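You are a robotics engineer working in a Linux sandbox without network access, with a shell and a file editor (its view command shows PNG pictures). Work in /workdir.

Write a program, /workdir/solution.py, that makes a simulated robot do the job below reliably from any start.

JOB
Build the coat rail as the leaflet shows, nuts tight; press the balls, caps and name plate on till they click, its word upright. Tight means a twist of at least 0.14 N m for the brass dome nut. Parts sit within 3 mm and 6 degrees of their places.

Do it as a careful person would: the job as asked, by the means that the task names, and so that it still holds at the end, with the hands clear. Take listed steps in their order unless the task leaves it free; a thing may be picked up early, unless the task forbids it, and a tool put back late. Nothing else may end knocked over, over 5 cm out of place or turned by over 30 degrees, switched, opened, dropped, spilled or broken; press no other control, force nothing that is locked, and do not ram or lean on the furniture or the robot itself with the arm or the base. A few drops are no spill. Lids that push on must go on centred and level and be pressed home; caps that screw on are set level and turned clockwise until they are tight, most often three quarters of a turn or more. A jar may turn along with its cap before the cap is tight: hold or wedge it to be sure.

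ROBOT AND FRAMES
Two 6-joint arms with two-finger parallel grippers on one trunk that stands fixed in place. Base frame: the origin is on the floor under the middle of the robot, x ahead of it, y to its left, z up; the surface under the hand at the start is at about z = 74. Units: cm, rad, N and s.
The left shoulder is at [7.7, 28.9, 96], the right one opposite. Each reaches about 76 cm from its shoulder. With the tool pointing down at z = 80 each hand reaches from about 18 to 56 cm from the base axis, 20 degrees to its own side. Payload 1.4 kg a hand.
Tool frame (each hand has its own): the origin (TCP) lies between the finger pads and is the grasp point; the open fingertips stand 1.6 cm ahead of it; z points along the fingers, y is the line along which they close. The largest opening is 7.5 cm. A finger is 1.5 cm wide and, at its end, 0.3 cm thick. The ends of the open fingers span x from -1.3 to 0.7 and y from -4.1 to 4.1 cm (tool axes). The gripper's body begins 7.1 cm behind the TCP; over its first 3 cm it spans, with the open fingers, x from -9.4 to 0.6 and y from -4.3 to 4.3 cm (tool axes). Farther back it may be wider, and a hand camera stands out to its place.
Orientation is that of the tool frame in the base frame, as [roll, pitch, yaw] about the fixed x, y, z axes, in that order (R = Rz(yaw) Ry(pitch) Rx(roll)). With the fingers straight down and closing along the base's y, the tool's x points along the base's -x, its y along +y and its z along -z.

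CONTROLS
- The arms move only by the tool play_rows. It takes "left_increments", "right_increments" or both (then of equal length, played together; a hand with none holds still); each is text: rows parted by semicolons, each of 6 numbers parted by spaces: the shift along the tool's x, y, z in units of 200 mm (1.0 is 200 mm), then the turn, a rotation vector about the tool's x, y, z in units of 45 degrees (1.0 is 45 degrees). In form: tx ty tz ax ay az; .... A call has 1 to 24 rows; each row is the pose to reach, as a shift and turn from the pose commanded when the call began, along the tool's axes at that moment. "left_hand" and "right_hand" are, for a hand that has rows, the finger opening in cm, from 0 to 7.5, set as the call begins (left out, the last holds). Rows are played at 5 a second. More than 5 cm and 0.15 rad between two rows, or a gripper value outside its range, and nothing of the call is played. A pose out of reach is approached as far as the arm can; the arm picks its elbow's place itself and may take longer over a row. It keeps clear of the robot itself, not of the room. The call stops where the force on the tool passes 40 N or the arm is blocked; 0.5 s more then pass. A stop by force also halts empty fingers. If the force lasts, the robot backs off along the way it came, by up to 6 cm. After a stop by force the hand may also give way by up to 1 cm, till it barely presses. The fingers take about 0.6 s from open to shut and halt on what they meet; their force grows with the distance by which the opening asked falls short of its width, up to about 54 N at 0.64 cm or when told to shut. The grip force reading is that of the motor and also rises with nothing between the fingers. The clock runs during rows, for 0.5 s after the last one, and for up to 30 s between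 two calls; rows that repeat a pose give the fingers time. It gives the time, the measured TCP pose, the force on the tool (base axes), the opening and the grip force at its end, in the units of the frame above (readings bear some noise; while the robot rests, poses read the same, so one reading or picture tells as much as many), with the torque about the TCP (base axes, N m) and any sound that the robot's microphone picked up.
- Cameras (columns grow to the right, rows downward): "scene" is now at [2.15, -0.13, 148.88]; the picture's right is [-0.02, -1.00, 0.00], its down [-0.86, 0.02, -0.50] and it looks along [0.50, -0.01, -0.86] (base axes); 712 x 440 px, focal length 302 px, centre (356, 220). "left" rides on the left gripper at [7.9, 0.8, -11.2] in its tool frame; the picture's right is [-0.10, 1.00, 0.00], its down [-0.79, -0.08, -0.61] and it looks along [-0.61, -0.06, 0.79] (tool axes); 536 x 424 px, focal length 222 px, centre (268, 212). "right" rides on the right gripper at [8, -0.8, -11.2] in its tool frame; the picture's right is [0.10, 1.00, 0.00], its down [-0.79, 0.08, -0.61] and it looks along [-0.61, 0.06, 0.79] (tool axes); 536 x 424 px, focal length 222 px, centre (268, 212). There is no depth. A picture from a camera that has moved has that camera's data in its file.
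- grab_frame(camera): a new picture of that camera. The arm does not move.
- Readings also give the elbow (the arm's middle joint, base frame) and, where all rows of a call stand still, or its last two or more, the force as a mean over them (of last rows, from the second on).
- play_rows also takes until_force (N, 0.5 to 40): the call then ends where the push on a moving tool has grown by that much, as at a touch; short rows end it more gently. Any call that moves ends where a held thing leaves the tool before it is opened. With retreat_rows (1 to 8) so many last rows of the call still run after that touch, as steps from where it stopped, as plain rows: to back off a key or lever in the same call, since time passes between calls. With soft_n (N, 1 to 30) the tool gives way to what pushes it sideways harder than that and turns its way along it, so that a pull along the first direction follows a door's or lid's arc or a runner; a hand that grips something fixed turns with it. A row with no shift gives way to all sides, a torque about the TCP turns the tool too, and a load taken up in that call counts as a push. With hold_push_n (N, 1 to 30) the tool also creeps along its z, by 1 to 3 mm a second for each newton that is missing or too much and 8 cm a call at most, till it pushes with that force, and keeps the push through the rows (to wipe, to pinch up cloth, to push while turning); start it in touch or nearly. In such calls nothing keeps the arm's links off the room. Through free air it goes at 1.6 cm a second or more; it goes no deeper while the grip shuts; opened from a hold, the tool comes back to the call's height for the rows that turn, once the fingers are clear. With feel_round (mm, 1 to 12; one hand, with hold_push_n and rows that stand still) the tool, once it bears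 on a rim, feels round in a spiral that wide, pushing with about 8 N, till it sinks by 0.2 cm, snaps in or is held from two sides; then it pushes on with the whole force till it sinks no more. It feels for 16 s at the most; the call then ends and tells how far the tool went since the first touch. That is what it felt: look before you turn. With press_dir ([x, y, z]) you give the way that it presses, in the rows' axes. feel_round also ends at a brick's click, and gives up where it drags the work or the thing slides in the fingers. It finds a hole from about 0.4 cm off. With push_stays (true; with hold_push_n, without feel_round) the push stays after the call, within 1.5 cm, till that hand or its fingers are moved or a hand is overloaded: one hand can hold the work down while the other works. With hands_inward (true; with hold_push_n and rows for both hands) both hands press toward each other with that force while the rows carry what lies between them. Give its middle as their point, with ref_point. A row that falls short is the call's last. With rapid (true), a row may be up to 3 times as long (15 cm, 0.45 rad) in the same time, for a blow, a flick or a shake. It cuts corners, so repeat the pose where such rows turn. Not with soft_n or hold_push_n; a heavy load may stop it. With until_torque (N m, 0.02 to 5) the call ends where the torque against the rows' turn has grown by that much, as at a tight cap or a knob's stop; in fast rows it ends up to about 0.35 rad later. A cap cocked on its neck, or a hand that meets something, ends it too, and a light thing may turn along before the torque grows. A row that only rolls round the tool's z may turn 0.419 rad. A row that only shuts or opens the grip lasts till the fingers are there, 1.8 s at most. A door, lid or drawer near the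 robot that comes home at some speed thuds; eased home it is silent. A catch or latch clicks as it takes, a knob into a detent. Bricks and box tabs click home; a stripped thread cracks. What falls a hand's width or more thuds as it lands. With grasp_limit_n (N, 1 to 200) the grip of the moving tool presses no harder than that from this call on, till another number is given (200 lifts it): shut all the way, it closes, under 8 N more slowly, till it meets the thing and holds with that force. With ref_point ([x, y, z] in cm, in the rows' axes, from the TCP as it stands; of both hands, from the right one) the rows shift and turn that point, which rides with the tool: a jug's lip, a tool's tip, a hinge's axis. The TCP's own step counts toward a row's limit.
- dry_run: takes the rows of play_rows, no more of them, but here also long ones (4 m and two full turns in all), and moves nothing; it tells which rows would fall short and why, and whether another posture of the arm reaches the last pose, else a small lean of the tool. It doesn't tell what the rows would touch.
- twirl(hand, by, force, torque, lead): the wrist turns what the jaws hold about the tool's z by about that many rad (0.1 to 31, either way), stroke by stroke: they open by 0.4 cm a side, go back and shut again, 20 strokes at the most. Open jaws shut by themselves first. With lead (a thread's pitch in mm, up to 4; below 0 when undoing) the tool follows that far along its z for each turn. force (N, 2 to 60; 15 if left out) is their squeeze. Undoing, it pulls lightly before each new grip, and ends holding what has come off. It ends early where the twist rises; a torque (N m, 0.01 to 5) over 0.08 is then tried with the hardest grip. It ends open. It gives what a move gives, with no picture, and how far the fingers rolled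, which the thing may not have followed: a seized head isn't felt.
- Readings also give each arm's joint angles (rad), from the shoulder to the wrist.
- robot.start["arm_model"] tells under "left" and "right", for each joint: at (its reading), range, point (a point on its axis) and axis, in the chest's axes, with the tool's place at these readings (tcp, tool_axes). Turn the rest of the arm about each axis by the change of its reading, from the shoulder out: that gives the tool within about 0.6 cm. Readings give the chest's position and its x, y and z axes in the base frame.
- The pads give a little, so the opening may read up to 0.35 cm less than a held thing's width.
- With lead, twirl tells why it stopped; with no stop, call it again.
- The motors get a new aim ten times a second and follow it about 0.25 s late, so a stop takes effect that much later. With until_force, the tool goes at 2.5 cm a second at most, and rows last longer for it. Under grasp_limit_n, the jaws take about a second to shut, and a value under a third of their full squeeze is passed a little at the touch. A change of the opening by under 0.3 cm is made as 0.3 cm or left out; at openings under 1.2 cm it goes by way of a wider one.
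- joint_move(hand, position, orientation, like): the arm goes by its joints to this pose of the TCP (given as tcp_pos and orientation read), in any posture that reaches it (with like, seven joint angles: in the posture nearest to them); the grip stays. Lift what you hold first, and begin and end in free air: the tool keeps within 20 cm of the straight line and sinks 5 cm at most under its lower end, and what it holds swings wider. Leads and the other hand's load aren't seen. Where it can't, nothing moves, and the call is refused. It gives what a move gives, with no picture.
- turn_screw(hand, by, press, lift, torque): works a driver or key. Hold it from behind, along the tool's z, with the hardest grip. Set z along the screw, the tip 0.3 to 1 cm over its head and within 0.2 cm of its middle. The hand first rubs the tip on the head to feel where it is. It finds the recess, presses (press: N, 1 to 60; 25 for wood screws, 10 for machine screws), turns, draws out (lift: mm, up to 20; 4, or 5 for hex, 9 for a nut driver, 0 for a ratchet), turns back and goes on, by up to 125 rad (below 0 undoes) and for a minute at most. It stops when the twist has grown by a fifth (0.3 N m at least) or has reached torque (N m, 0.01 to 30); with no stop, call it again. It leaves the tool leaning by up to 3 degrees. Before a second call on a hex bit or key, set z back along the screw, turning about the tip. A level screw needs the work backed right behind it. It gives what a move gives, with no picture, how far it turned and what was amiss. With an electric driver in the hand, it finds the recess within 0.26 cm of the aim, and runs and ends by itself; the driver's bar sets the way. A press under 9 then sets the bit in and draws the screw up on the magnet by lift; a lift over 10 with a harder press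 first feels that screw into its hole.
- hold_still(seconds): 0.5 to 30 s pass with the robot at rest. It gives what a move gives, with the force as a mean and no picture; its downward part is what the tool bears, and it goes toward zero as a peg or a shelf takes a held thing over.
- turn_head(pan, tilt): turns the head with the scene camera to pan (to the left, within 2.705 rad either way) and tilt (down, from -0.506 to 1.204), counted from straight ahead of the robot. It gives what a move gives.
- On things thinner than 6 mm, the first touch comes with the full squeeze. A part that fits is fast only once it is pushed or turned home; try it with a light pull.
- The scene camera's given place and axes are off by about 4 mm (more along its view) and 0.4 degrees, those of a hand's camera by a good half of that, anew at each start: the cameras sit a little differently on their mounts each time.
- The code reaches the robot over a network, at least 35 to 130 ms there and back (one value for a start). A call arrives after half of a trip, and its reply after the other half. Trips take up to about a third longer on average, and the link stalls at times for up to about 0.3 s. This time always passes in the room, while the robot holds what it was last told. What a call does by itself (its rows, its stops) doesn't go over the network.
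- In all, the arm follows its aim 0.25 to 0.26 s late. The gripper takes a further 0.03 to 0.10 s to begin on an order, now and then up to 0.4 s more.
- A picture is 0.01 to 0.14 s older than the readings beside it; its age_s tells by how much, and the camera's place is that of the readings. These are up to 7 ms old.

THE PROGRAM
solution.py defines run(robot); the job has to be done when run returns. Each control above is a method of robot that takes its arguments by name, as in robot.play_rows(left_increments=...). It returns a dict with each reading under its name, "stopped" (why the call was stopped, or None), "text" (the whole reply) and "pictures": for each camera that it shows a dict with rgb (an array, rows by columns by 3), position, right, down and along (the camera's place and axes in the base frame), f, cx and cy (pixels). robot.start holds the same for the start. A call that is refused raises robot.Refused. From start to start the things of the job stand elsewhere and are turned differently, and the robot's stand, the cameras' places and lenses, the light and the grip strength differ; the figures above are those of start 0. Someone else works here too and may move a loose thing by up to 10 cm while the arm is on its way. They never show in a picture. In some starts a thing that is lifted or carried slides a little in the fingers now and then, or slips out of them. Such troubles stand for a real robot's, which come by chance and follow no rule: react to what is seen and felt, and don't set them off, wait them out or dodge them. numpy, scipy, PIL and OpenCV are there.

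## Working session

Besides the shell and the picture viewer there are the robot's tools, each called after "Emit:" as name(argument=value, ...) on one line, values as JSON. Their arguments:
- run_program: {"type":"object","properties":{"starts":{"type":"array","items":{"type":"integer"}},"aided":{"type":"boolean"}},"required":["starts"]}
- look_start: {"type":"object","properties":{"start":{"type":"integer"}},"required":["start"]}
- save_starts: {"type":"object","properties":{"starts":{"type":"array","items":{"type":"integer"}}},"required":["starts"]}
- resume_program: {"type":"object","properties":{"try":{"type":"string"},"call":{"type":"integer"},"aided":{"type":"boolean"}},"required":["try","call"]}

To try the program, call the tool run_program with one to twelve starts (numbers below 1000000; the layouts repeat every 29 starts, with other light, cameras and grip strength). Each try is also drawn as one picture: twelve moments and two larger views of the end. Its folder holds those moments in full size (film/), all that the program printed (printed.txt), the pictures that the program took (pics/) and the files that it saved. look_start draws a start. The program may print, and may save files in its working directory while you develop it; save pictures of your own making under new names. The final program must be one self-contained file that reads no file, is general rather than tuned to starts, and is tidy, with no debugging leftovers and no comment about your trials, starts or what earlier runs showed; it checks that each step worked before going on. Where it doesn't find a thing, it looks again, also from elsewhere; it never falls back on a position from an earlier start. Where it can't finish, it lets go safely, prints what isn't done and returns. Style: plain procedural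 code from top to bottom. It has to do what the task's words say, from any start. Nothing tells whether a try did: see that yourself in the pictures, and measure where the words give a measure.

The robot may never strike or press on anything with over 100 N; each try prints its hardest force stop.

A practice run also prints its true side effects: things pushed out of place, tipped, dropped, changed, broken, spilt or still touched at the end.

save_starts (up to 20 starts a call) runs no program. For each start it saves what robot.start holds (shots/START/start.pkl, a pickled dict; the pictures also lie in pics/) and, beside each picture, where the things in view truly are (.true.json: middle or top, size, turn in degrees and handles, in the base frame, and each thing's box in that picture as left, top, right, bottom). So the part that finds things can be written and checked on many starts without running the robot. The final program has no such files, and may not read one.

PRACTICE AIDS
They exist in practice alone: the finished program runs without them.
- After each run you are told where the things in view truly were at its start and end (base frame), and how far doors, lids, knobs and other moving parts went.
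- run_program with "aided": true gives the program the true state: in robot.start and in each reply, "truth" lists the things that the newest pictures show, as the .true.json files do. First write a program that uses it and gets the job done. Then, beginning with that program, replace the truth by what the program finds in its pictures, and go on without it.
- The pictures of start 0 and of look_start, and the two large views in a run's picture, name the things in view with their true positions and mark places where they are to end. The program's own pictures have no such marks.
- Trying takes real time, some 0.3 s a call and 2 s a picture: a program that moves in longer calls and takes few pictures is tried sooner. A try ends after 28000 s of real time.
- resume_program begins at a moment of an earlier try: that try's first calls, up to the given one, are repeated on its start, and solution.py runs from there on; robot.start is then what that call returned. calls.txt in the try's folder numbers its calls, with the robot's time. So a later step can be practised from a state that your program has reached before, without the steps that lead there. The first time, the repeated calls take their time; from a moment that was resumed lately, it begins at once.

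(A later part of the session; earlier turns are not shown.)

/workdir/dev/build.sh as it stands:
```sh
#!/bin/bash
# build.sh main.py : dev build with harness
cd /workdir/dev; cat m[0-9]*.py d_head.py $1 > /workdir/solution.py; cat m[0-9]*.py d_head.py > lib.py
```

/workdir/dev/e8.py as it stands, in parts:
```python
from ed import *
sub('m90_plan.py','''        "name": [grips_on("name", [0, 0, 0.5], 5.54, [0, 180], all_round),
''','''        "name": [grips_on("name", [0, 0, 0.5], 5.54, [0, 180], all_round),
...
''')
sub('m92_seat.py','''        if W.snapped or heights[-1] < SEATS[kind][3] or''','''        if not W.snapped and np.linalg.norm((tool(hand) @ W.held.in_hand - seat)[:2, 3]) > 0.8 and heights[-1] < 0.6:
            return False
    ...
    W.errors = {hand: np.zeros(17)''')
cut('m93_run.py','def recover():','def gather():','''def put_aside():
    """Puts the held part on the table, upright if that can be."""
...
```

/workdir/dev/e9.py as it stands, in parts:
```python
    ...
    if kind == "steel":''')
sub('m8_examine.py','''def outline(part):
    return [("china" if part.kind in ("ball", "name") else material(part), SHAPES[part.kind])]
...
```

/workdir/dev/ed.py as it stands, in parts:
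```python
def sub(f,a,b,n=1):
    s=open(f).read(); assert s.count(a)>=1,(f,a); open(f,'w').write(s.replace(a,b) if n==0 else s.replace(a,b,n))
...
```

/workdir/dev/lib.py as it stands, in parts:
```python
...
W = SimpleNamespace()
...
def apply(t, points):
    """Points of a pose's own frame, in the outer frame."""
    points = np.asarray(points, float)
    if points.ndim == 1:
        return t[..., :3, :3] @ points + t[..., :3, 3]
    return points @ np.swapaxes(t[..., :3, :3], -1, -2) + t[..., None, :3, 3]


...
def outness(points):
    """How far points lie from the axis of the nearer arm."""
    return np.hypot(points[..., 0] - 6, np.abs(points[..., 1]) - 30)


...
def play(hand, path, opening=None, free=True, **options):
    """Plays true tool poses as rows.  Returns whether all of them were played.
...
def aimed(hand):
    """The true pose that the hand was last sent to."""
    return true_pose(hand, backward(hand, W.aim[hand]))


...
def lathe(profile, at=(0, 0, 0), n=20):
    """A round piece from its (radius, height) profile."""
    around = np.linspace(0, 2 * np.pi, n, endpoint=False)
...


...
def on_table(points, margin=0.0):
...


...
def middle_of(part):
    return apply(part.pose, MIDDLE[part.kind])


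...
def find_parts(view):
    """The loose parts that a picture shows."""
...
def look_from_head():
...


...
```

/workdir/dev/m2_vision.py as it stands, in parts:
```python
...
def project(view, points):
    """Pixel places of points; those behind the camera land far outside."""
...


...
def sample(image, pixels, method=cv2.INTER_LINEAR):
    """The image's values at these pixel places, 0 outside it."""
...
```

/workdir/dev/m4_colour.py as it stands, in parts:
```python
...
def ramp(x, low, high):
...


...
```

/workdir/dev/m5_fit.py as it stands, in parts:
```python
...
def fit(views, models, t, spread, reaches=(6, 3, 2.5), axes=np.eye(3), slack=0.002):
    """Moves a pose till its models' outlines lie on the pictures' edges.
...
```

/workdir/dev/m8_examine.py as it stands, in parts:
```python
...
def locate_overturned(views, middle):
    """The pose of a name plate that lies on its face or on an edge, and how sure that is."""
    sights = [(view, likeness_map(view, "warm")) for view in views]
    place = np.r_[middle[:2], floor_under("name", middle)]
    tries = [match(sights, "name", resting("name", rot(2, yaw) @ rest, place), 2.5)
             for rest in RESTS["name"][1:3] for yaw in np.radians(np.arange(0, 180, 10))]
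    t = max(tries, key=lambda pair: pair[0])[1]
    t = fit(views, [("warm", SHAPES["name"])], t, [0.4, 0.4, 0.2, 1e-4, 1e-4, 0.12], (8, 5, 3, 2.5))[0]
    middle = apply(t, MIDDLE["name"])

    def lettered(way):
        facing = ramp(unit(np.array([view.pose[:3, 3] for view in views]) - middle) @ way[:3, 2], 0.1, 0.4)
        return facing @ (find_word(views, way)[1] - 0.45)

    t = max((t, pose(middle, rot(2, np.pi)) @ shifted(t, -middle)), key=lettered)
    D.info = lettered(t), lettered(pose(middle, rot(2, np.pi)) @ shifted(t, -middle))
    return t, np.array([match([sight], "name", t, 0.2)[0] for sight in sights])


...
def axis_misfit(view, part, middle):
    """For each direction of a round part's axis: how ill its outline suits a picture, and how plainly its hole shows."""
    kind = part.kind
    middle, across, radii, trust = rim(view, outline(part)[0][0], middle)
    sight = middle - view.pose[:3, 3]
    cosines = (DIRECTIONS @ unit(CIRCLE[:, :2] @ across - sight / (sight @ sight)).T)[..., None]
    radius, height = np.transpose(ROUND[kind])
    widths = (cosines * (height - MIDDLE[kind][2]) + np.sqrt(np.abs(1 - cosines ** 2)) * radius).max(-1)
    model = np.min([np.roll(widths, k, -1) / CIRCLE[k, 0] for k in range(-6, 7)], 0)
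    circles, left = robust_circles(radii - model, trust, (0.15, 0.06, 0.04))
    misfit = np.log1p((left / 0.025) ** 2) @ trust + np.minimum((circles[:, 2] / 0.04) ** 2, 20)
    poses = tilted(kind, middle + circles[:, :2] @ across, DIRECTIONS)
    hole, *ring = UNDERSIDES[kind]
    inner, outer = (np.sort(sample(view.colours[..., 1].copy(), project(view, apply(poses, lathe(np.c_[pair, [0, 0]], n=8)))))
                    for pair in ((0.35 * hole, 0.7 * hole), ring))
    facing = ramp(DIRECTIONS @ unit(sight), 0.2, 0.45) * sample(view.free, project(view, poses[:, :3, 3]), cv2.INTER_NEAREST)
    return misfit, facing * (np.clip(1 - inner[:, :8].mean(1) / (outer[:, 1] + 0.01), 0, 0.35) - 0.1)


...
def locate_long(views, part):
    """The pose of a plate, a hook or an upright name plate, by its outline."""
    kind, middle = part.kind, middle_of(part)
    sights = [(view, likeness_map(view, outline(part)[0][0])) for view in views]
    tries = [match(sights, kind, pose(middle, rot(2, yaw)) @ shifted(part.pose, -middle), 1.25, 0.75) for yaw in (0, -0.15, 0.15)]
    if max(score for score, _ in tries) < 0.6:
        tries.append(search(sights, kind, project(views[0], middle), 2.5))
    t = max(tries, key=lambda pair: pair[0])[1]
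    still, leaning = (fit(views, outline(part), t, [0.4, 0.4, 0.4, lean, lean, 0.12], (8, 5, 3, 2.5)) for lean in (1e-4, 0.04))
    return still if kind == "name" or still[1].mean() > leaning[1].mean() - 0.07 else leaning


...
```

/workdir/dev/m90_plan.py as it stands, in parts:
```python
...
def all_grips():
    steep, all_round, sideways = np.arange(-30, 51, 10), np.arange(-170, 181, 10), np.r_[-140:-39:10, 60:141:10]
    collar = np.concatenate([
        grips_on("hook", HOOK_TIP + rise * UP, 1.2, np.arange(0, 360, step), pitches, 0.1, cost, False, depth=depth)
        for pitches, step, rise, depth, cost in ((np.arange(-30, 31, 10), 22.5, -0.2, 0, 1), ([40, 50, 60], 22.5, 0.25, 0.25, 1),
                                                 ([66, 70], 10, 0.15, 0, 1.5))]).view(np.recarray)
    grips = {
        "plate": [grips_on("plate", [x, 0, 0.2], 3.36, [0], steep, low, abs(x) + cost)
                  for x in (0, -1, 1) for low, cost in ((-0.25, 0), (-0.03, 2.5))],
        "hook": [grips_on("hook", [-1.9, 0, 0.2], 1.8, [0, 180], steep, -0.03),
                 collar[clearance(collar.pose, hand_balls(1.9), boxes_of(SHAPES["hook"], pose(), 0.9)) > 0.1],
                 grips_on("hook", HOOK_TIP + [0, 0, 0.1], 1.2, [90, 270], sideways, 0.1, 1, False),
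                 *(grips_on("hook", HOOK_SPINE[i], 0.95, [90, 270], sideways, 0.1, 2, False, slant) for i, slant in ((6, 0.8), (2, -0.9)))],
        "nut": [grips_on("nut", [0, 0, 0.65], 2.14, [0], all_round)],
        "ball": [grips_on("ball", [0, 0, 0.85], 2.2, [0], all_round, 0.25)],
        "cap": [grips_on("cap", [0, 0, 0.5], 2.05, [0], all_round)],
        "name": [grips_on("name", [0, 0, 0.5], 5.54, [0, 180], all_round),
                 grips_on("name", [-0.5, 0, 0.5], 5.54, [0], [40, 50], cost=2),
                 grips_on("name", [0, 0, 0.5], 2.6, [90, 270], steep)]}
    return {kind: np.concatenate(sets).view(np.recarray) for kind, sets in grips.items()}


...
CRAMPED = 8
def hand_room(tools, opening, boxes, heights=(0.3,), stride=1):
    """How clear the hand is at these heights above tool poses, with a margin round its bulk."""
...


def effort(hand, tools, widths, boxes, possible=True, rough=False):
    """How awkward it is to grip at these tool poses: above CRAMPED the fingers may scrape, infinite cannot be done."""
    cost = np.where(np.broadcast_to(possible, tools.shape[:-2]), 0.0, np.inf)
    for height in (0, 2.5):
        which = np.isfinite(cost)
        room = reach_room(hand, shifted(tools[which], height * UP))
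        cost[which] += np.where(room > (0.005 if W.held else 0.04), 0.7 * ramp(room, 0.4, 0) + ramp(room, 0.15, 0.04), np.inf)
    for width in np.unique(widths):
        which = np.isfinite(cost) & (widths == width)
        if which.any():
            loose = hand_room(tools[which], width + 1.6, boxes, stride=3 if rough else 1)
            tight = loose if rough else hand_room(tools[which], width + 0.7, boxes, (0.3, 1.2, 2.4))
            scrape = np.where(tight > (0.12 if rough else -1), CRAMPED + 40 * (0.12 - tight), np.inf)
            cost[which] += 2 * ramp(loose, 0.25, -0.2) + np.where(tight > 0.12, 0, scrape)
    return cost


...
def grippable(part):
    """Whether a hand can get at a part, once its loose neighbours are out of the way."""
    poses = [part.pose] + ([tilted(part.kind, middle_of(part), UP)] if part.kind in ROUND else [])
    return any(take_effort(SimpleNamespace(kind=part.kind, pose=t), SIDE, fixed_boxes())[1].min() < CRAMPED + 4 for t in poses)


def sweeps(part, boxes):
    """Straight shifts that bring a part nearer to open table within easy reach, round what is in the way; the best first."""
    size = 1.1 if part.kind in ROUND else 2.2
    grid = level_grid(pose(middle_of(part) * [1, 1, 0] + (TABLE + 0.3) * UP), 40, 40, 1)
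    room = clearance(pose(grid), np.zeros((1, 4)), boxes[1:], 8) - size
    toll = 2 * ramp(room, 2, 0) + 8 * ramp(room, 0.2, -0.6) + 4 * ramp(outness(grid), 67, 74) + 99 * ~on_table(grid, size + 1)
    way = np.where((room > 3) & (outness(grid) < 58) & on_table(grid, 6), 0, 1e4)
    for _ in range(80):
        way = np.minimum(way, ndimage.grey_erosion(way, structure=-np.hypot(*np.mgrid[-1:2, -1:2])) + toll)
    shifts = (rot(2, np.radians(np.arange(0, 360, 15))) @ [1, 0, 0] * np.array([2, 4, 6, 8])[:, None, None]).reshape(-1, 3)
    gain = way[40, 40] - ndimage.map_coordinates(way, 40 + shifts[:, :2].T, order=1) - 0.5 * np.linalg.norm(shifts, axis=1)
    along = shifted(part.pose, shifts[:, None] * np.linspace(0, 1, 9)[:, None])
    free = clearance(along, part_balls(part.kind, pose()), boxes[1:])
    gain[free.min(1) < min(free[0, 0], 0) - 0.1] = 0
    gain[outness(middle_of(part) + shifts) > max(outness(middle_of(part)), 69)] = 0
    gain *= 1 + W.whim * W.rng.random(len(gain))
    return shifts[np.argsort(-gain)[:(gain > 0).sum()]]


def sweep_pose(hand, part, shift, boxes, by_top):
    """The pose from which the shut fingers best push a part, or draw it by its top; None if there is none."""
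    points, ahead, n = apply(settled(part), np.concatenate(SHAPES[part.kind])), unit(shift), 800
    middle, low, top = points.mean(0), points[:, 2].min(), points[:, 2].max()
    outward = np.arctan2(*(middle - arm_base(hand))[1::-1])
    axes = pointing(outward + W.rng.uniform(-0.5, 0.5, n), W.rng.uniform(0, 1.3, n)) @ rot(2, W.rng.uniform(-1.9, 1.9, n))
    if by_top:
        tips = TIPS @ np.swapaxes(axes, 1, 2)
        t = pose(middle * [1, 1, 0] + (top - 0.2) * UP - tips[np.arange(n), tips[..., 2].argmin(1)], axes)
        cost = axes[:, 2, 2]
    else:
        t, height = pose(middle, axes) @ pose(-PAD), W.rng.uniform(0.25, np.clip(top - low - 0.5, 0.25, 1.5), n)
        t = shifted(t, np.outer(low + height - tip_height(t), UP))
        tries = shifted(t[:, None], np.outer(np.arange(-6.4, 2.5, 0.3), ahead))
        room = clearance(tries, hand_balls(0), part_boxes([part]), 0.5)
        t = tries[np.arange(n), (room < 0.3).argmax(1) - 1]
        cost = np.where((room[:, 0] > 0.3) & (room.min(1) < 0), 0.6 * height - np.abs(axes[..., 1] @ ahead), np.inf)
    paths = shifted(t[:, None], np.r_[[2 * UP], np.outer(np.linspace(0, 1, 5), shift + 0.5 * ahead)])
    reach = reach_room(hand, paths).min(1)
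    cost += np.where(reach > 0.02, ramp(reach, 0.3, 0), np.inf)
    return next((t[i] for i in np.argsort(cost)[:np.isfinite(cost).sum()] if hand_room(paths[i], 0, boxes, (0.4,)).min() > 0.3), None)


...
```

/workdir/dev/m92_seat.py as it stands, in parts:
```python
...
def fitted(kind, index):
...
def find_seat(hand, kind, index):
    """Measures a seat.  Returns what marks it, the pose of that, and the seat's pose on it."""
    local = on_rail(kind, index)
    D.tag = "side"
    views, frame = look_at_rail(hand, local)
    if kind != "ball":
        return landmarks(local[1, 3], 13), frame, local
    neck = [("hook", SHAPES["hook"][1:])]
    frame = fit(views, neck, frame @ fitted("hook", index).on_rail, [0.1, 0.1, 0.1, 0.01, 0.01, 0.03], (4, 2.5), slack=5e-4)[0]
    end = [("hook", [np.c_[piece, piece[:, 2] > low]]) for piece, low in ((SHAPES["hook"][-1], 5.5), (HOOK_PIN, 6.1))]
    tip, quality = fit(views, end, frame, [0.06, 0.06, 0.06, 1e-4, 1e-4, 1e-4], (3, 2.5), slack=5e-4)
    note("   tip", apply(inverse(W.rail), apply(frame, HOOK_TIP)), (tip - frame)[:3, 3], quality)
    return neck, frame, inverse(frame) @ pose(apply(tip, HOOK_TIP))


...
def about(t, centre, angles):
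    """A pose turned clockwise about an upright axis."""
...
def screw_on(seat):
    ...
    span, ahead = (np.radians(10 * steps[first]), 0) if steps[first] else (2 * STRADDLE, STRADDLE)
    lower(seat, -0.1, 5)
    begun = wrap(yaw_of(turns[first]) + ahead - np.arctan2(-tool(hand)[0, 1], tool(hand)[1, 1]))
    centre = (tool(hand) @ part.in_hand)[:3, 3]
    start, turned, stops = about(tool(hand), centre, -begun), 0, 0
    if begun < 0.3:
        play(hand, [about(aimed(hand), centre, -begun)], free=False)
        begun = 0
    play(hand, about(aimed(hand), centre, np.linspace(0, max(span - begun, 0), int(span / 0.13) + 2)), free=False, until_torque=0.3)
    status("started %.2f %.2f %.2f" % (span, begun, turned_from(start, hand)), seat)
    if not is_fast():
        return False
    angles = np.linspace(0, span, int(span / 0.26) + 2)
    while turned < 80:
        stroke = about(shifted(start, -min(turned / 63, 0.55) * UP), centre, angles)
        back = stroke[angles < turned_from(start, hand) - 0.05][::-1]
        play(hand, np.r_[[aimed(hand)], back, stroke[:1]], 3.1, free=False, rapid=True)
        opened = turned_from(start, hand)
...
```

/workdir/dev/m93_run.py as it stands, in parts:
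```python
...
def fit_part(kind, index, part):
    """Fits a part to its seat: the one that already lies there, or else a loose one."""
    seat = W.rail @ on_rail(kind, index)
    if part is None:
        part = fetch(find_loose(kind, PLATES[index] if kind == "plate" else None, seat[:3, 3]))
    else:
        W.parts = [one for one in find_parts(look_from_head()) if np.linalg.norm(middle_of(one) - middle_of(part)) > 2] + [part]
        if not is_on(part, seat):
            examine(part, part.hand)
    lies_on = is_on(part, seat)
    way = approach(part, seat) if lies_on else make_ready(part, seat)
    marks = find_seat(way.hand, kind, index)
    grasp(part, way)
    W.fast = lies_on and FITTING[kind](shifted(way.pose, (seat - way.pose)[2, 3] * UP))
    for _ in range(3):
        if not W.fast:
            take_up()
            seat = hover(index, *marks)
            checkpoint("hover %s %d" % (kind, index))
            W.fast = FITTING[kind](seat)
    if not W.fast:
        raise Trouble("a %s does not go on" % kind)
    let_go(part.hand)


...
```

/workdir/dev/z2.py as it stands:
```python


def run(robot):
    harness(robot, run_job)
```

View /workdir/runs/042_start117/film.png

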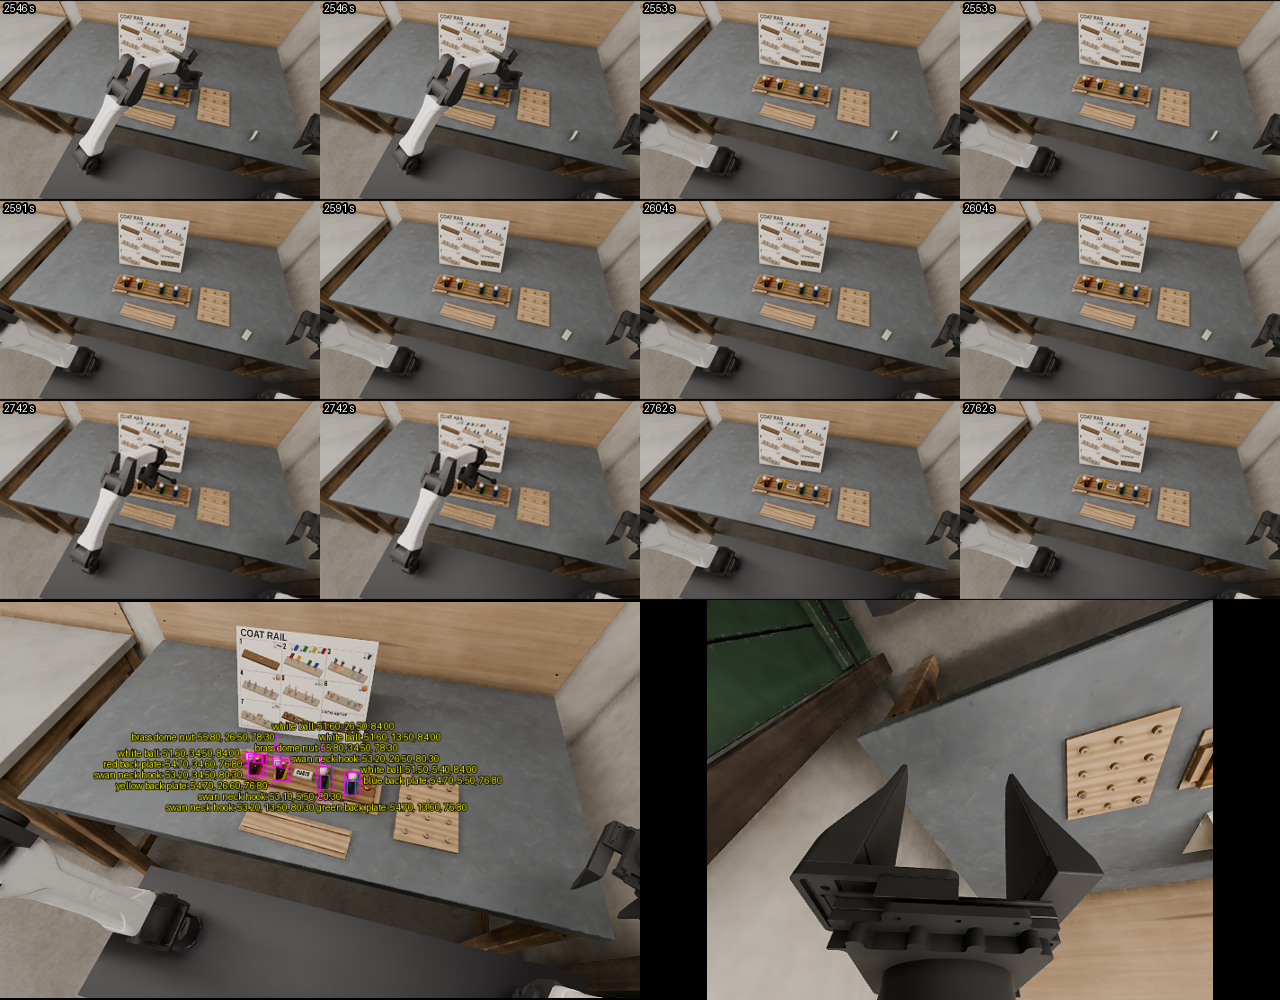

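```bash
cd /workdir/dev; export OMP_NUM_THREADS=1
python - <<'E'
from ed import *
sub('m8_examine.py','''    inner, outer = (np.sort(sample(view.colours[..., 1].copy(), project(view, apply(poses, lathe(np.c_[pair, [0, 0]], n=8)))))
                    for pair in ((0.35 * hole, 0.7 * hole), ring))
''','''    green = view.colours[..., 1].copy()
    inner, outer = (np.sort(sample(green, project(view, apply(poses, lathe(np.c_[pair, [0, 0]], n=8)))))
                    for pair in ((0.35 * hole, 0.7 * hole), ring))
''')
sub('m8_examine.py','''1.25, 0.75) for yaw in (0, -0.15, 0.15)]''','''1.25, 0.75)
             for yaw in (0, -0.15, 0.15)]''')
sub('m8_examine.py','''(8, 5, 3, 2.5)) for lean in (1e-4, 0.04))''','''(8, 5, 3, 2.5))
                      for lean in (1e-4, 0.04))''')
sub('m90_plan.py','''        for pitches, step, rise, depth, cost in ((np.arange(-30, 31, 10), 22.5, -0.2, 0, 1), ([40, 50, 60], 22.5, 0.25, 0.25, 1),
''','''        for pitches, step, rise, depth, cost in ((np.arange(-30, 31, 10), 22.5, -0.2, 0, 1),
                                                 ([40, 50, 60], 22.5, 0.25, 0.25, 1),
''')
sub('m90_plan.py','''0.1, 2, False, slant) for i, slant in''','''0.1, 2, False, slant)
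                   for i, slant in''')
sub('m90_plan.py','''        cost[which] += np.where(room > (0.005 if W.held else 0.04), 0.7 * ramp(room, 0.4, 0) + ramp(room, 0.15, 0.04), np.inf)
''','''        strain = 0.7 * ramp(room, 0.4, 0) + ramp(room, 0.15, 0.04)
        cost[which] += np.where(room > (0.005 if W.held else 0.04), strain, np.inf)
''')
sub('m90_plan.py','''[1].min() < CRAMPED + 4 for t in poses)''','''[1].min() < CRAMPED + 4
               for t in poses)''')
sub('m90_plan.py','''    toll = 2 * ramp(room, 2, 0) + 8 * ramp(room, 0.2, -0.6) + 4 * ramp(outness(grid), 67, 74) + 99 * ~on_table(grid, size + 1)
''','''    toll = 2 * ramp(room, 2, 0) + 8 * ramp(room, 0.2, -0.6) + 4 * ramp(outness(grid), 67, 74)
    toll += 99 * ~on_table(grid, size + 1)
''')
sub('m90_plan.py','''    return next((t[i] for i in np.argsort(cost)[:np.isfinite(cost).sum()] if hand_room(paths[i], 0, boxes, (0.4,)).min() > 0.3), None)
''','''    possible = np.argsort(cost)[:np.isfinite(cost).sum()]
    return next((t[i] for i in possible if hand_room(paths[i], 0, boxes, (0.4,)).min() > 0.3), None)
''')
sub('m92_seat.py','''    frame = fit(views, neck, frame @ fitted("hook", index).on_rail, [0.1''','''    frame = frame @ fitted("hook", index).on_rail
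    frame = fit(views, neck, frame, [0.1''')
sub('m92_seat.py','''    play(hand, about(aimed(hand), centre, np.linspace(0, max(span - begun, 0), int(span / 0.13) + 2)), free=False, until_torque=0.3)
''','''    angles = np.linspace(0, max(span - begun, 0), int(span / 0.13) + 2)
    play(hand, about(aimed(hand), centre, angles), free=False, until_torque=0.3)
''')
sub('m93_run.py','''        W.parts = [one for one in find_parts(look_from_head()) if np.linalg.norm(middle_of(one) - middle_of(part)) > 2] + [part]
''','''        seen = find_parts(look_from_head())
        W.parts = [one for one in seen if np.linalg.norm(middle_of(one) - middle_of(part)) > 2] + [part]
''')
E
./build.sh z2.py; python strip.py; cat m2_vision.py m3_calib.py m4_colour.py m5_fit.py
```

```text
unused globals []
undefined set() lines 2380 longest 125


# ---------------------------------------------------------------- pictures

GRIPPER_OUTLINE = np.array([[90, 424], [78, 285], [190, 166], [350, 166], [480, 295], [460, 424]])


def head_pose(view, error):
    return pose(view.given[:3, 3] + error[:3], turn(error[3:]) @ view.given[:3, :3])


def grab(camera):
    """A new picture with its camera's true pose."""
    picture = W.robot.grab_frame(camera=camera)["pictures"][camera]
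    view = SimpleNamespace(camera=camera, rgb=picture["rgb"], f=picture["f"], swivel=0.0,
                           centre=np.array([picture["cx"], picture["cy"]]) - 0.5)
    if camera == "scene":
        axes = Rotation.from_matrix(np.c_[picture["right"], picture["down"], picture["along"]])
        view.given = pose(picture["position"], axes.as_matrix())
        view.pose = head_pose(view, W.head_error)
        view.arms = [[arm_base(hand), W.reply[hand + "_elbow"], *apply(tool(hand), [-HAND - WRIST * UP, -HAND / 3])]
                     for hand in SIDE]
    else:
        view.q, view.gap = motors(camera), gap(camera)
        view.tool = true_pose(camera, view.q)
        view.pose = view.tool @ mount(camera)
    return view


def project(view, points):
    """Pixel places of points; those behind the camera land far outside."""
    local = (np.asarray(points, float) - view.pose[:3, 3]) @ view.pose[:3, :3]
    depth = local[..., 2:]
    return np.where(depth > 1, local[..., :2] / np.maximum(depth, 1) * view.f + view.centre, -999.0)


def rays(view, pixels):
    flat = (np.asarray(pixels, float) - view.centre) / view.f
    return unit(flat @ view.pose[:3, :2].T + view.pose[:3, 2])


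def at_height(view, pixels, z):
    """Where the rays of these pixels meet a level plane."""
    ray, origin = rays(view, pixels), view.pose[:3, 3]
    return origin + ray * ((z - origin[2]) / np.minimum(ray[..., 2], -1e-3))[..., None]


def sample(image, pixels, method=cv2.INTER_LINEAR):
    """The image's values at these pixel places, 0 outside it."""
    pixels = np.asarray(pixels, np.float32)
    if not pixels.size:
        return np.zeros(pixels.shape[:-1] + image.shape[2:], image.dtype)
    values = cv2.remap(image, pixels.reshape(-1, pixels.shape[-2], 2), None, method)
    return values.reshape(pixels.shape[:-1] + image.shape[2:])


def level_grid(frame, half_x, half_y, step):
    """Points of a frame's xy plane, with x along the rows and y along the columns."""
    x, y = np.meshgrid(np.arange(-half_x, half_x + step / 2, step),
                       np.arange(-half_y, half_y + step / 2, step), indexing="ij")
    return frame[:3, 3] + x[..., None] * frame[:3, 0] + y[..., None] * frame[:3, 1]


def unhidden(view):
    """Mask of the pixels that the hand's own gripper cannot cover."""
    mask = np.ones(view.rgb.shape[:2], np.uint8)
    if view.camera != "scene":
        cv2.fillPoly(mask, [GRIPPER_OUTLINE], 0)
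    return mask


# ------------------------------------------------------------- calibration

# How large an arm's errors may be.
ARM_SPREAD = [0.006] * 3 + [0.06] * 3 + [0.22] * 3 + [0.003] * 3 + [0.13] * 3 + [0.004, 0.005]
SHARED = 2 * len(ARM_SPREAD)


def table_features(view, sift):
    """Features of a picture, found where it is redrawn as if seen from above."""
    origin = view.pose[:3, 3]
    if view.camera == "scene":
        grid = level_grid(pose([W.rail[0, 3] - 4, W.rail[1, 3] - 10, TABLE + 1]), 22, 44, 0.1)
    else:
        ahead = unit(view.pose[:3, 2] * [1, 1, 0])
        grid = level_grid(pose(np.r_[origin[:2] + 8 * ahead[:2], TABLE + 1]), 26, 26, 0.1)
    pixels = project(view, grid)
    flat = sample(cv2.cvtColor(view.rgb, cv2.COLOR_RGB2GRAY), pixels, cv2.INTER_CUBIC)
    steep = np.linalg.norm((grid - origin)[..., :2], axis=-1) < 1.9 * (origin[2] - TABLE)
    mask = cv2.erode(sample(unhidden(view), pixels, cv2.INTER_NEAREST) * steep, np.ones((9, 9), np.uint8))
    found = {k.pt: k for k in sift.detect(flat, mask) if 2.2 < k.size < 20}
    found = sorted(found.values(), key=lambda k: -k.response)[:600]
    if len(found) < 10:
        return None
    for k in found:
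        k.angle = 0
    found, marks = sift.compute(flat, found)
    places = grid[0, 0] + np.array([(k.pt[1], k.pt[0], 0) for k in found]) * 0.1
    return SimpleNamespace(places=places, flat=(project(view, places) - view.centre) / view.f,
                           marks=np.sqrt(marks / (marks.sum(1, keepdims=True) + 1)))


def feature_tracks(features):
    """Groups of (picture, feature) that show one and the same spot."""
    parent = {}

    def root(key):
        while parent.setdefault(key, key) != key:
            key = parent[key]
        return key

    for i, a in enumerate(features):
        for j, b in enumerate(features[:i]):
            if a is None or b is None:
                continue
            likeness = a.marks @ b.marks.T
            for axis in (0, 1):
                likeness *= np.abs(a.places[:, None, axis] - b.places[:, axis]) < 5
            mine, theirs = np.arange(len(likeness)), likeness.argmax(1)
            best = likeness[mine, theirs]
            good = (likeness.argmax(0)[theirs] == mine) & (best > 0.9)
            likeness[mine, theirs] = 0
            good &= 1 - best < 0.6 * (1 - likeness.max(1))
            if good.sum() < 12:
                continue
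            mine, theirs = mine[good], theirs[good]
            _, fits = cv2.findEssentialMat(a.flat[mine], b.flat[theirs], np.eye(3), cv2.USAC_FAST, 0.99, 0.004, 200)
            if fits is not None and fits.sum() >= 10:
                for m, t in zip(mine[fits[:, 0] > 0], theirs[fits[:, 0] > 0]):
                    parent[root((i, m))] = root((j, t))
    groups = {}
    for key in list(parent):
        groups.setdefault(root(key), []).append(key)
    return [g for g in groups.values() if 3 <= len(g) == len({i for i, _ in g})]


def camera_poses(views, x):
    """The cameras' poses for the unknowns x: both arms' errors, then six for each picture."""
    own = x[SHARED:].reshape(-1, 6)
    poses = np.zeros((len(views), 4, 4))
    for hand, errors in zip(SIDE, x[:SHARED].reshape(2, -1)):
        mine = [i for i, v in enumerate(views) if v.camera == hand]
        q = np.array([views[i].q for i in mine]) + own[mine]
        poses[mine] = true_pose(hand, q, errors) @ mount(hand, errors)
    poses[0] = head_pose(views[0], own[0])
    return poses


def pose_slopes(views, x):
    """How every camera shifts and turns with each unknown."""
    poses, n = camera_poses(views, x), len(views)
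    slopes = np.zeros((n, 6, len(x)))
    for j in range(SHARED + 6):
        which = np.full(n, j) if j < SHARED else np.arange(j, len(x), 6)
        nudged = x.copy()
        nudged[which] += 1e-5
        moved = camera_poses(views, nudged)
        spin = turn_of(moved[:, :3, :3] @ np.swapaxes(poses[:, :3, :3], 1, 2))
        slopes[np.arange(n), :, which] = np.c_[moved[:, :3, 3] - poses[:, :3, 3], spin] / 1e-5
    return poses, slopes.reshape(6 * n, -1)


def adjust_bundle(views):
    """Finds the errors of the arms and the head from pictures of the table.

    The first picture is the head's.  Returns whether both hands' pictures agree well."""
    sift = cv2.SIFT_create(contrastThreshold=0.008, edgeThreshold=8)
    features = [table_features(view, sift) for view in views]
    tracks = feature_tracks(features)
    if len(tracks) < 60:
        return False
    shot = np.array([i for track in tracks for i, _ in track])
    spot = np.array([k for k, track in enumerate(tracks) for _ in track])
    seen = np.array([features[i].flat[m] for track in tracks for i, m in track])
    points = np.array([np.mean([features[i].places[m] for i, m in track], 0) for track in tracks])
    focal = np.array([v.f for v in views])[shot, None]
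    n = 6 * len(views)
    play_in_gears = np.array([0.002, 0.0005, 0.0005, 0.0008, 0.0008, 0.0008])
    x = np.r_[W.errors["left"], W.errors["right"], W.head_error, np.zeros(n - 6)]
    rows = np.repeat(np.arange(2 * len(shot)), 9)
    columns = np.repeat(np.c_[shot[:, None] * 6 + np.arange(6), n + spot[:, None] * 3 + np.arange(3)], 2, 0)
    for step in range(24):
        poses, slopes = pose_slopes(views, x)
        reach = points[spot] - poses[shot, :3, 3]
        local = np.einsum("nji,nj->ni", poses[shot, :3, :3], reach)
        flat = local[:, :2] / local[:, 2:]
        miss = (flat - seen) * focal
        size = np.linalg.norm(miss, axis=1)
        weight = (1 + (size / max(0.4, 20 * 0.6 ** step)) ** 2) ** -0.5 / 0.3
        by_point = np.concatenate([np.broadcast_to(np.eye(2), (len(shot), 2, 2)), -flat[..., None]], 2)
        by_point = (by_point * (focal / local[:, 2:])[..., None]) @ np.swapaxes(poses[shot, :3, :3], 1, 2)
        blocks = np.concatenate([-by_point, np.cross(by_point, reach[:, None]), by_point], 2)
        jacobian = sparse.csr_matrix(((blocks * weight[:, None, None]).ravel(), (rows, columns.ravel())))
        # Spots on bare surfaces are held to their known heights, the others only loosely.
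        if step % 8 == 0:
            views[0].pose = poses[0]
            heights = bare_height(views[0], points)
        bare = np.isfinite(heights)
        off = (points[:, 2:] - np.where(bare, heights, TABLE + 1)[:, None]) * UP
        hold = np.full(points.shape, 1e-2)
        hold[:, 2] = np.where(bare, 1 / (0.08 ** 2 + 2 * off[:, 2] ** 2), 0.05)
        normal = (jacobian.T @ jacobian + sparse.diags(np.r_[np.zeros(n), hold.ravel()])).tocsr()
        pull = jacobian.T @ (miss * weight[:, None]).ravel() + np.r_[np.zeros(n), (hold * off).ravel()]
        cross, inner = normal[:n, n:], normal[n:, n:].tobsr((3, 3))
        inner.data = np.linalg.inv(inner.data)
        reduced = (normal[:n, :n] - cross @ inner @ cross.T).toarray()
        # A picture that disagrees with its readings is tied to them less.
        odd = np.linalg.norm(x[SHARED + 6:].reshape(-1, 6) / play_in_gears, axis=1) * (step > 7)
        own_spread = np.outer(np.maximum(odd / 2.5, 1), play_in_gears)
        stiffness = np.r_[ARM_SPREAD * 2, [0.4] * 3, [0.007] * 3, own_spread.ravel()] ** -2.0
        change = -np.linalg.solve(slopes.T @ reduced @ slopes + np.diag(stiffness),
                                  slopes.T @ (pull[:n] - cross @ (inner @ pull[n:])) + stiffness * x)
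        x = x + change
        points = points - (inner @ (pull[n:] + cross.T @ (slopes @ change))).reshape(-1, 3)
    W.errors = dict(zip(SIDE, x[:SHARED].reshape(2, -1)))
    W.head_error = x[SHARED:SHARED + 6]
    for view, t in zip(views, camera_poses(views, x)):
        view.pose = t
    counts = np.bincount(shot[size < 1], minlength=len(views))
    note("bundle", len(tracks), [(int((heights == h).sum()), np.median(off[heights == h, 2]).round(2)) for h in np.unique(heights[bare])], counts, np.median(size), W.errors, W.head_error); D.x = x
    return all(sum(c >= 15 for v, c in zip(views, counts) if v.camera == hand) >= 9 for hand in SIDE)


# ----------------------------------------------------------------- colours

# The back plates as the leaflet sets them on the rail, from the left.
PLATES = ("red", "yellow", "green", "blue")


def ramp(x, low, high):
    return np.clip((x - low) / (high - low), 0, 1)


def table_colour(view):
    """The picture's colour of the grey table top."""
    centre = [48, 10, TABLE] if view.camera == "scene" else view.pose[:3, 3] * [1, 1, 0] + [5, 0, TABLE]
    pixels = project(view, level_grid(pose(centre), 20, 45, 0.7))
    seen = sample(unhidden(view), pixels, cv2.INTER_NEAREST) > 0
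    rgb = sample(view.rgb, pixels)[seen].astype(float)
    top = rgb.max(1)
    return np.median(rgb[(top - rgb.min(1) < 0.22 * top) & (top > 65) & (top < 175)], 0)


def balanced(view):
    """The picture with white as neutral and the table's brightness as 1."""
    return (view.rgb / (table_colour(view) * [1.075, 1.03, 1])).astype(np.float32)


def likeness(kind, rgb):
    """How well balanced colours suit a material, from 0 to 1."""
    hue, strength, value = np.moveaxis(cv2.cvtColor(rgb.reshape(1, -1, 3), cv2.COLOR_RGB2HSV).reshape(rgb.shape), -1, 0)
    if kind == "table":
        return ramp(strength, 0.2, 0.14) * ramp(np.abs(value - 1), 0.35, 0.25) * ramp(rgb[..., 2] - rgb[..., 0], 0, 0.03)
    if kind in ("ball", "name"):
        return ramp(strength, 0.2, 0.1) * ramp(value, 1.15, 1.4)
    if kind == "china":
        warm = ramp(rgb[..., 0] - rgb[..., 2], -0.01, 0.04) * ramp(value, 0.55, 0.8)
        return ramp(strength, 0.3, 0.2) * np.maximum(warm, ramp(value, 1.15, 1.4))
    if kind == "warm":
        return ramp(strength, 0.45, 0.35) * ramp(rgb[..., 0] - rgb[..., 2], -0.01, 0.03)
    if kind == "steel":
        return ramp(strength, 0.3, 0.18) * ramp(value, 0.3, 0.5)
    if kind == "hook":
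        return ramp(value, 0.7, 0.35) * ramp(strength * value, 0.2, 0.12)
    middle, width, least = {"wood": (31, 6, 0.12), "nut": (44, 10, 0.2), "cap": (18, 9, 0.3), "red": (0, 12, 0.25),
                            "yellow": (44, 8, 0.25), "green": (126, 40, 0.2), "blue": (217, 25, 0.3)}[kind]
    return ramp(np.abs((hue - middle + 180) % 360 - 180), width + 1.5, width - 1.5) * ramp(strength, least, least + 0.1)


# -------------------------------------------------------- fitting outlines

def contour(view, shape, t, spacing=2.0):
    """Spots on a shape's outline: its own points there, their pixels and the outward normals.

    Corners with a fourth number 0 mark an edge that does not show."""
    points, normals, edges = [shape[0][:0]], [np.zeros((0, 2))], []
    for piece in shape:
        pixels = project(view, apply(t, piece[:, :3]))
        if pixels.min() < -300 or pixels.max() > 1000:
            continue
        order = cv2.convexHull(pixels.astype(np.float32), returnPoints=False)[:, 0]
        order = np.r_[order, order[0]]
        sides = np.diff(pixels[order], axis=0)
        ends = np.r_[0, np.cumsum(np.hypot(*sides.T) + 1e-9)]
        at = np.arange(0.5, ends[-1] / spacing) * spacing
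        k = np.searchsorted(ends, at) - 1
        share = ((at - ends[k]) / (ends[k + 1] - ends[k]))[:, None]
        outward = unit(sides @ [[0, -1], [1, 0]])
        points.append(piece[order[k]] * (1 - share) + piece[order[k + 1]] * share)
        normals.append(outward[k])
        edges.append((outward, (outward * pixels[order[:-1]]).sum(1)))
    points, normals = np.concatenate(points), np.concatenate(normals)
    pixels = project(view, apply(t, points[:, :3]))
    keep = sample(view.free, pixels, cv2.INTER_NEAREST) > 0
    if points.shape[1] == 4:
        points, keep = points[:, :3], keep & (points[:, 3] > 0.15)
    for outward, limit in edges if len(edges) > 1 else []:
        keep &= ((pixels + 0.7 * normals) @ outward.T - limit).max(1) > 0
    return points[keep], pixels[keep], normals[keep]


def paint(view, shape, t, margin=0):
    """Mask of the pixels that a shape covers."""
    mask = np.zeros(view.rgb.shape[:2], np.uint8)
    for piece in shape:
        pixels = project(view, apply(t, piece))
        if pixels.min() > -900:
            cv2.fillConvexPoly(mask, cv2.convexHull(np.round(pixels).astype(np.int32)), 1)
    return cv2.dilate(mask, np.ones((2 * margin + 1,) * 2, np.uint8))


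def prepare(view):
    """Adds the balanced colours, and the mask of what the robot leaves free."""
    view.colours = balanced(view)
    view.free = np.pad(np.ones(np.subtract(view.rgb.shape[:2], 6), np.uint8), 3)
    if view.camera != "scene":
        view.free &= 1 - paint(view, finger_shape(view.gap), view.tool, 3)
    else:
        cube = slab(4.5, 4.5, -4.5, 4.5, 4)
        links = [np.r_[cube + a, cube + b] for joints in view.arms for a, b in zip(joints, joints[1:])]
        view.free &= 1 - paint(view, links, np.eye(4))
    return view


def edge_scores(view, material, pixels, normals, reach):
    """How much each offset along the normals looks like the material's border, from 0 to 1."""
    n = int(2 * reach)
    colours = sample(view.colours, pixels[:, None] + np.arange(-n - 6, n + 7)[:, None] / 2 * normals[:, None])
    tones = colours @ np.array([[0.3, 1.2, -1.5], [0.4, 0, 3], [0.3, -1.2, -1.5]], np.float32)
    step = np.linalg.norm(tones[:, 8:-4] - tones[:, 4:-8], axis=-1)
    step = (step / (0.1 + cv2.dilate(step, np.ones((1, 9))))) ** 2
    like = cv2.blur(likeness(material, colours), (3, 1))
    inside, outside = like[:, 2:-10], like[:, 10:-2]
    return np.arange(-n, n + 1) / 2, step * np.clip(0.25 + 0.75 * inside - 0.5 * outside, 0, 1).astype(np.float32)


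def fit(views, models, t, spread, reaches=(6, 3, 2.5), axes=np.eye(3), slack=0.002):
    """Moves a pose till its models' outlines lie on the pictures' edges.

    models lists (material, shape); spread is how far the pose may be off along
    and about the axes.  The first joint's backlash lets each picture be off by
    the angle slack; the angle found is noted as its swivel.  Returns the pose and
    how well it fits in each picture."""
    middle = apply(t, np.concatenate([piece[:, :3] for _, shape in models for piece in shape]).mean(0))
    stiffness = np.r_[spread, np.full(len(views), slack + 1e-6)] ** -2.0
    x = np.zeros(len(stiffness))

    def moved(swivel=0.0, pivot=np.zeros(3)):
        own = pose(middle + axes @ x[:3], turn(axes @ x[3:6])) @ shifted(t, -middle)
        return pose(pivot, rot(2, -swivel)) @ shifted(own, -pivot)

    for reach in reaches:
        slopes, scores, owners = [], [], []
        for i, view in enumerate(views):
            pivot = arm_base(view.camera) if view.camera in SIDE else np.zeros(3)
            now = moved(x[6 + i], pivot)
            for material, shape in models:
                points, pixels, normals = contour(view, shape, now)
                if len(points):
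                    points = apply(now, points)
                    depth = (points - view.pose[:3, 3]) @ view.pose[:3, 2]
                    slope = np.c_[normals * view.f, -((pixels - view.centre) * normals).sum(1)]
                    slope = slope @ view.pose[:3, :3].T / depth[:, None]
                    swivel = np.outer(np.cross(slope, points - pivot)[:, 2], np.eye(len(views))[i])
                    slopes.append(np.c_[slope @ axes, np.cross(points - middle, slope) @ axes, swivel])
                    offsets, score = edge_scores(view, material, pixels, normals, reach)
                    scores.append(score)
                    owners += [i] * len(score)
        if not slopes:
            return t, np.zeros(len(views))
        slopes, scores, change = np.concatenate(slopes), np.concatenate(scores), 0 * x
        for blur in np.geomspace(reach / 2, max(reach / 6, 0.7), 10):
            weights = scores * np.exp(-0.5 * ((offsets - (slopes @ change)[:, None]) / blur) ** 2) / blur
            change = np.linalg.solve(slopes.T * weights.sum(1) @ slopes + np.diag(stiffness),
                                     slopes.T @ (weights @ offsets) - stiffness * x)
        x = x + change
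    for view, swivel in zip(views, x[6:]):
        view.swivel = swivel
    found = sample(scores, np.c_[2 * (slopes @ change - offsets[0]), np.arange(len(scores))])
    return moved(), np.bincount(owners, found, len(views)) / (np.bincount(owners, minlength=len(views)) + 5)
```

```bash
cd /workdir
cd dev; ./build.sh z2.py
```

```text
(no output)
```

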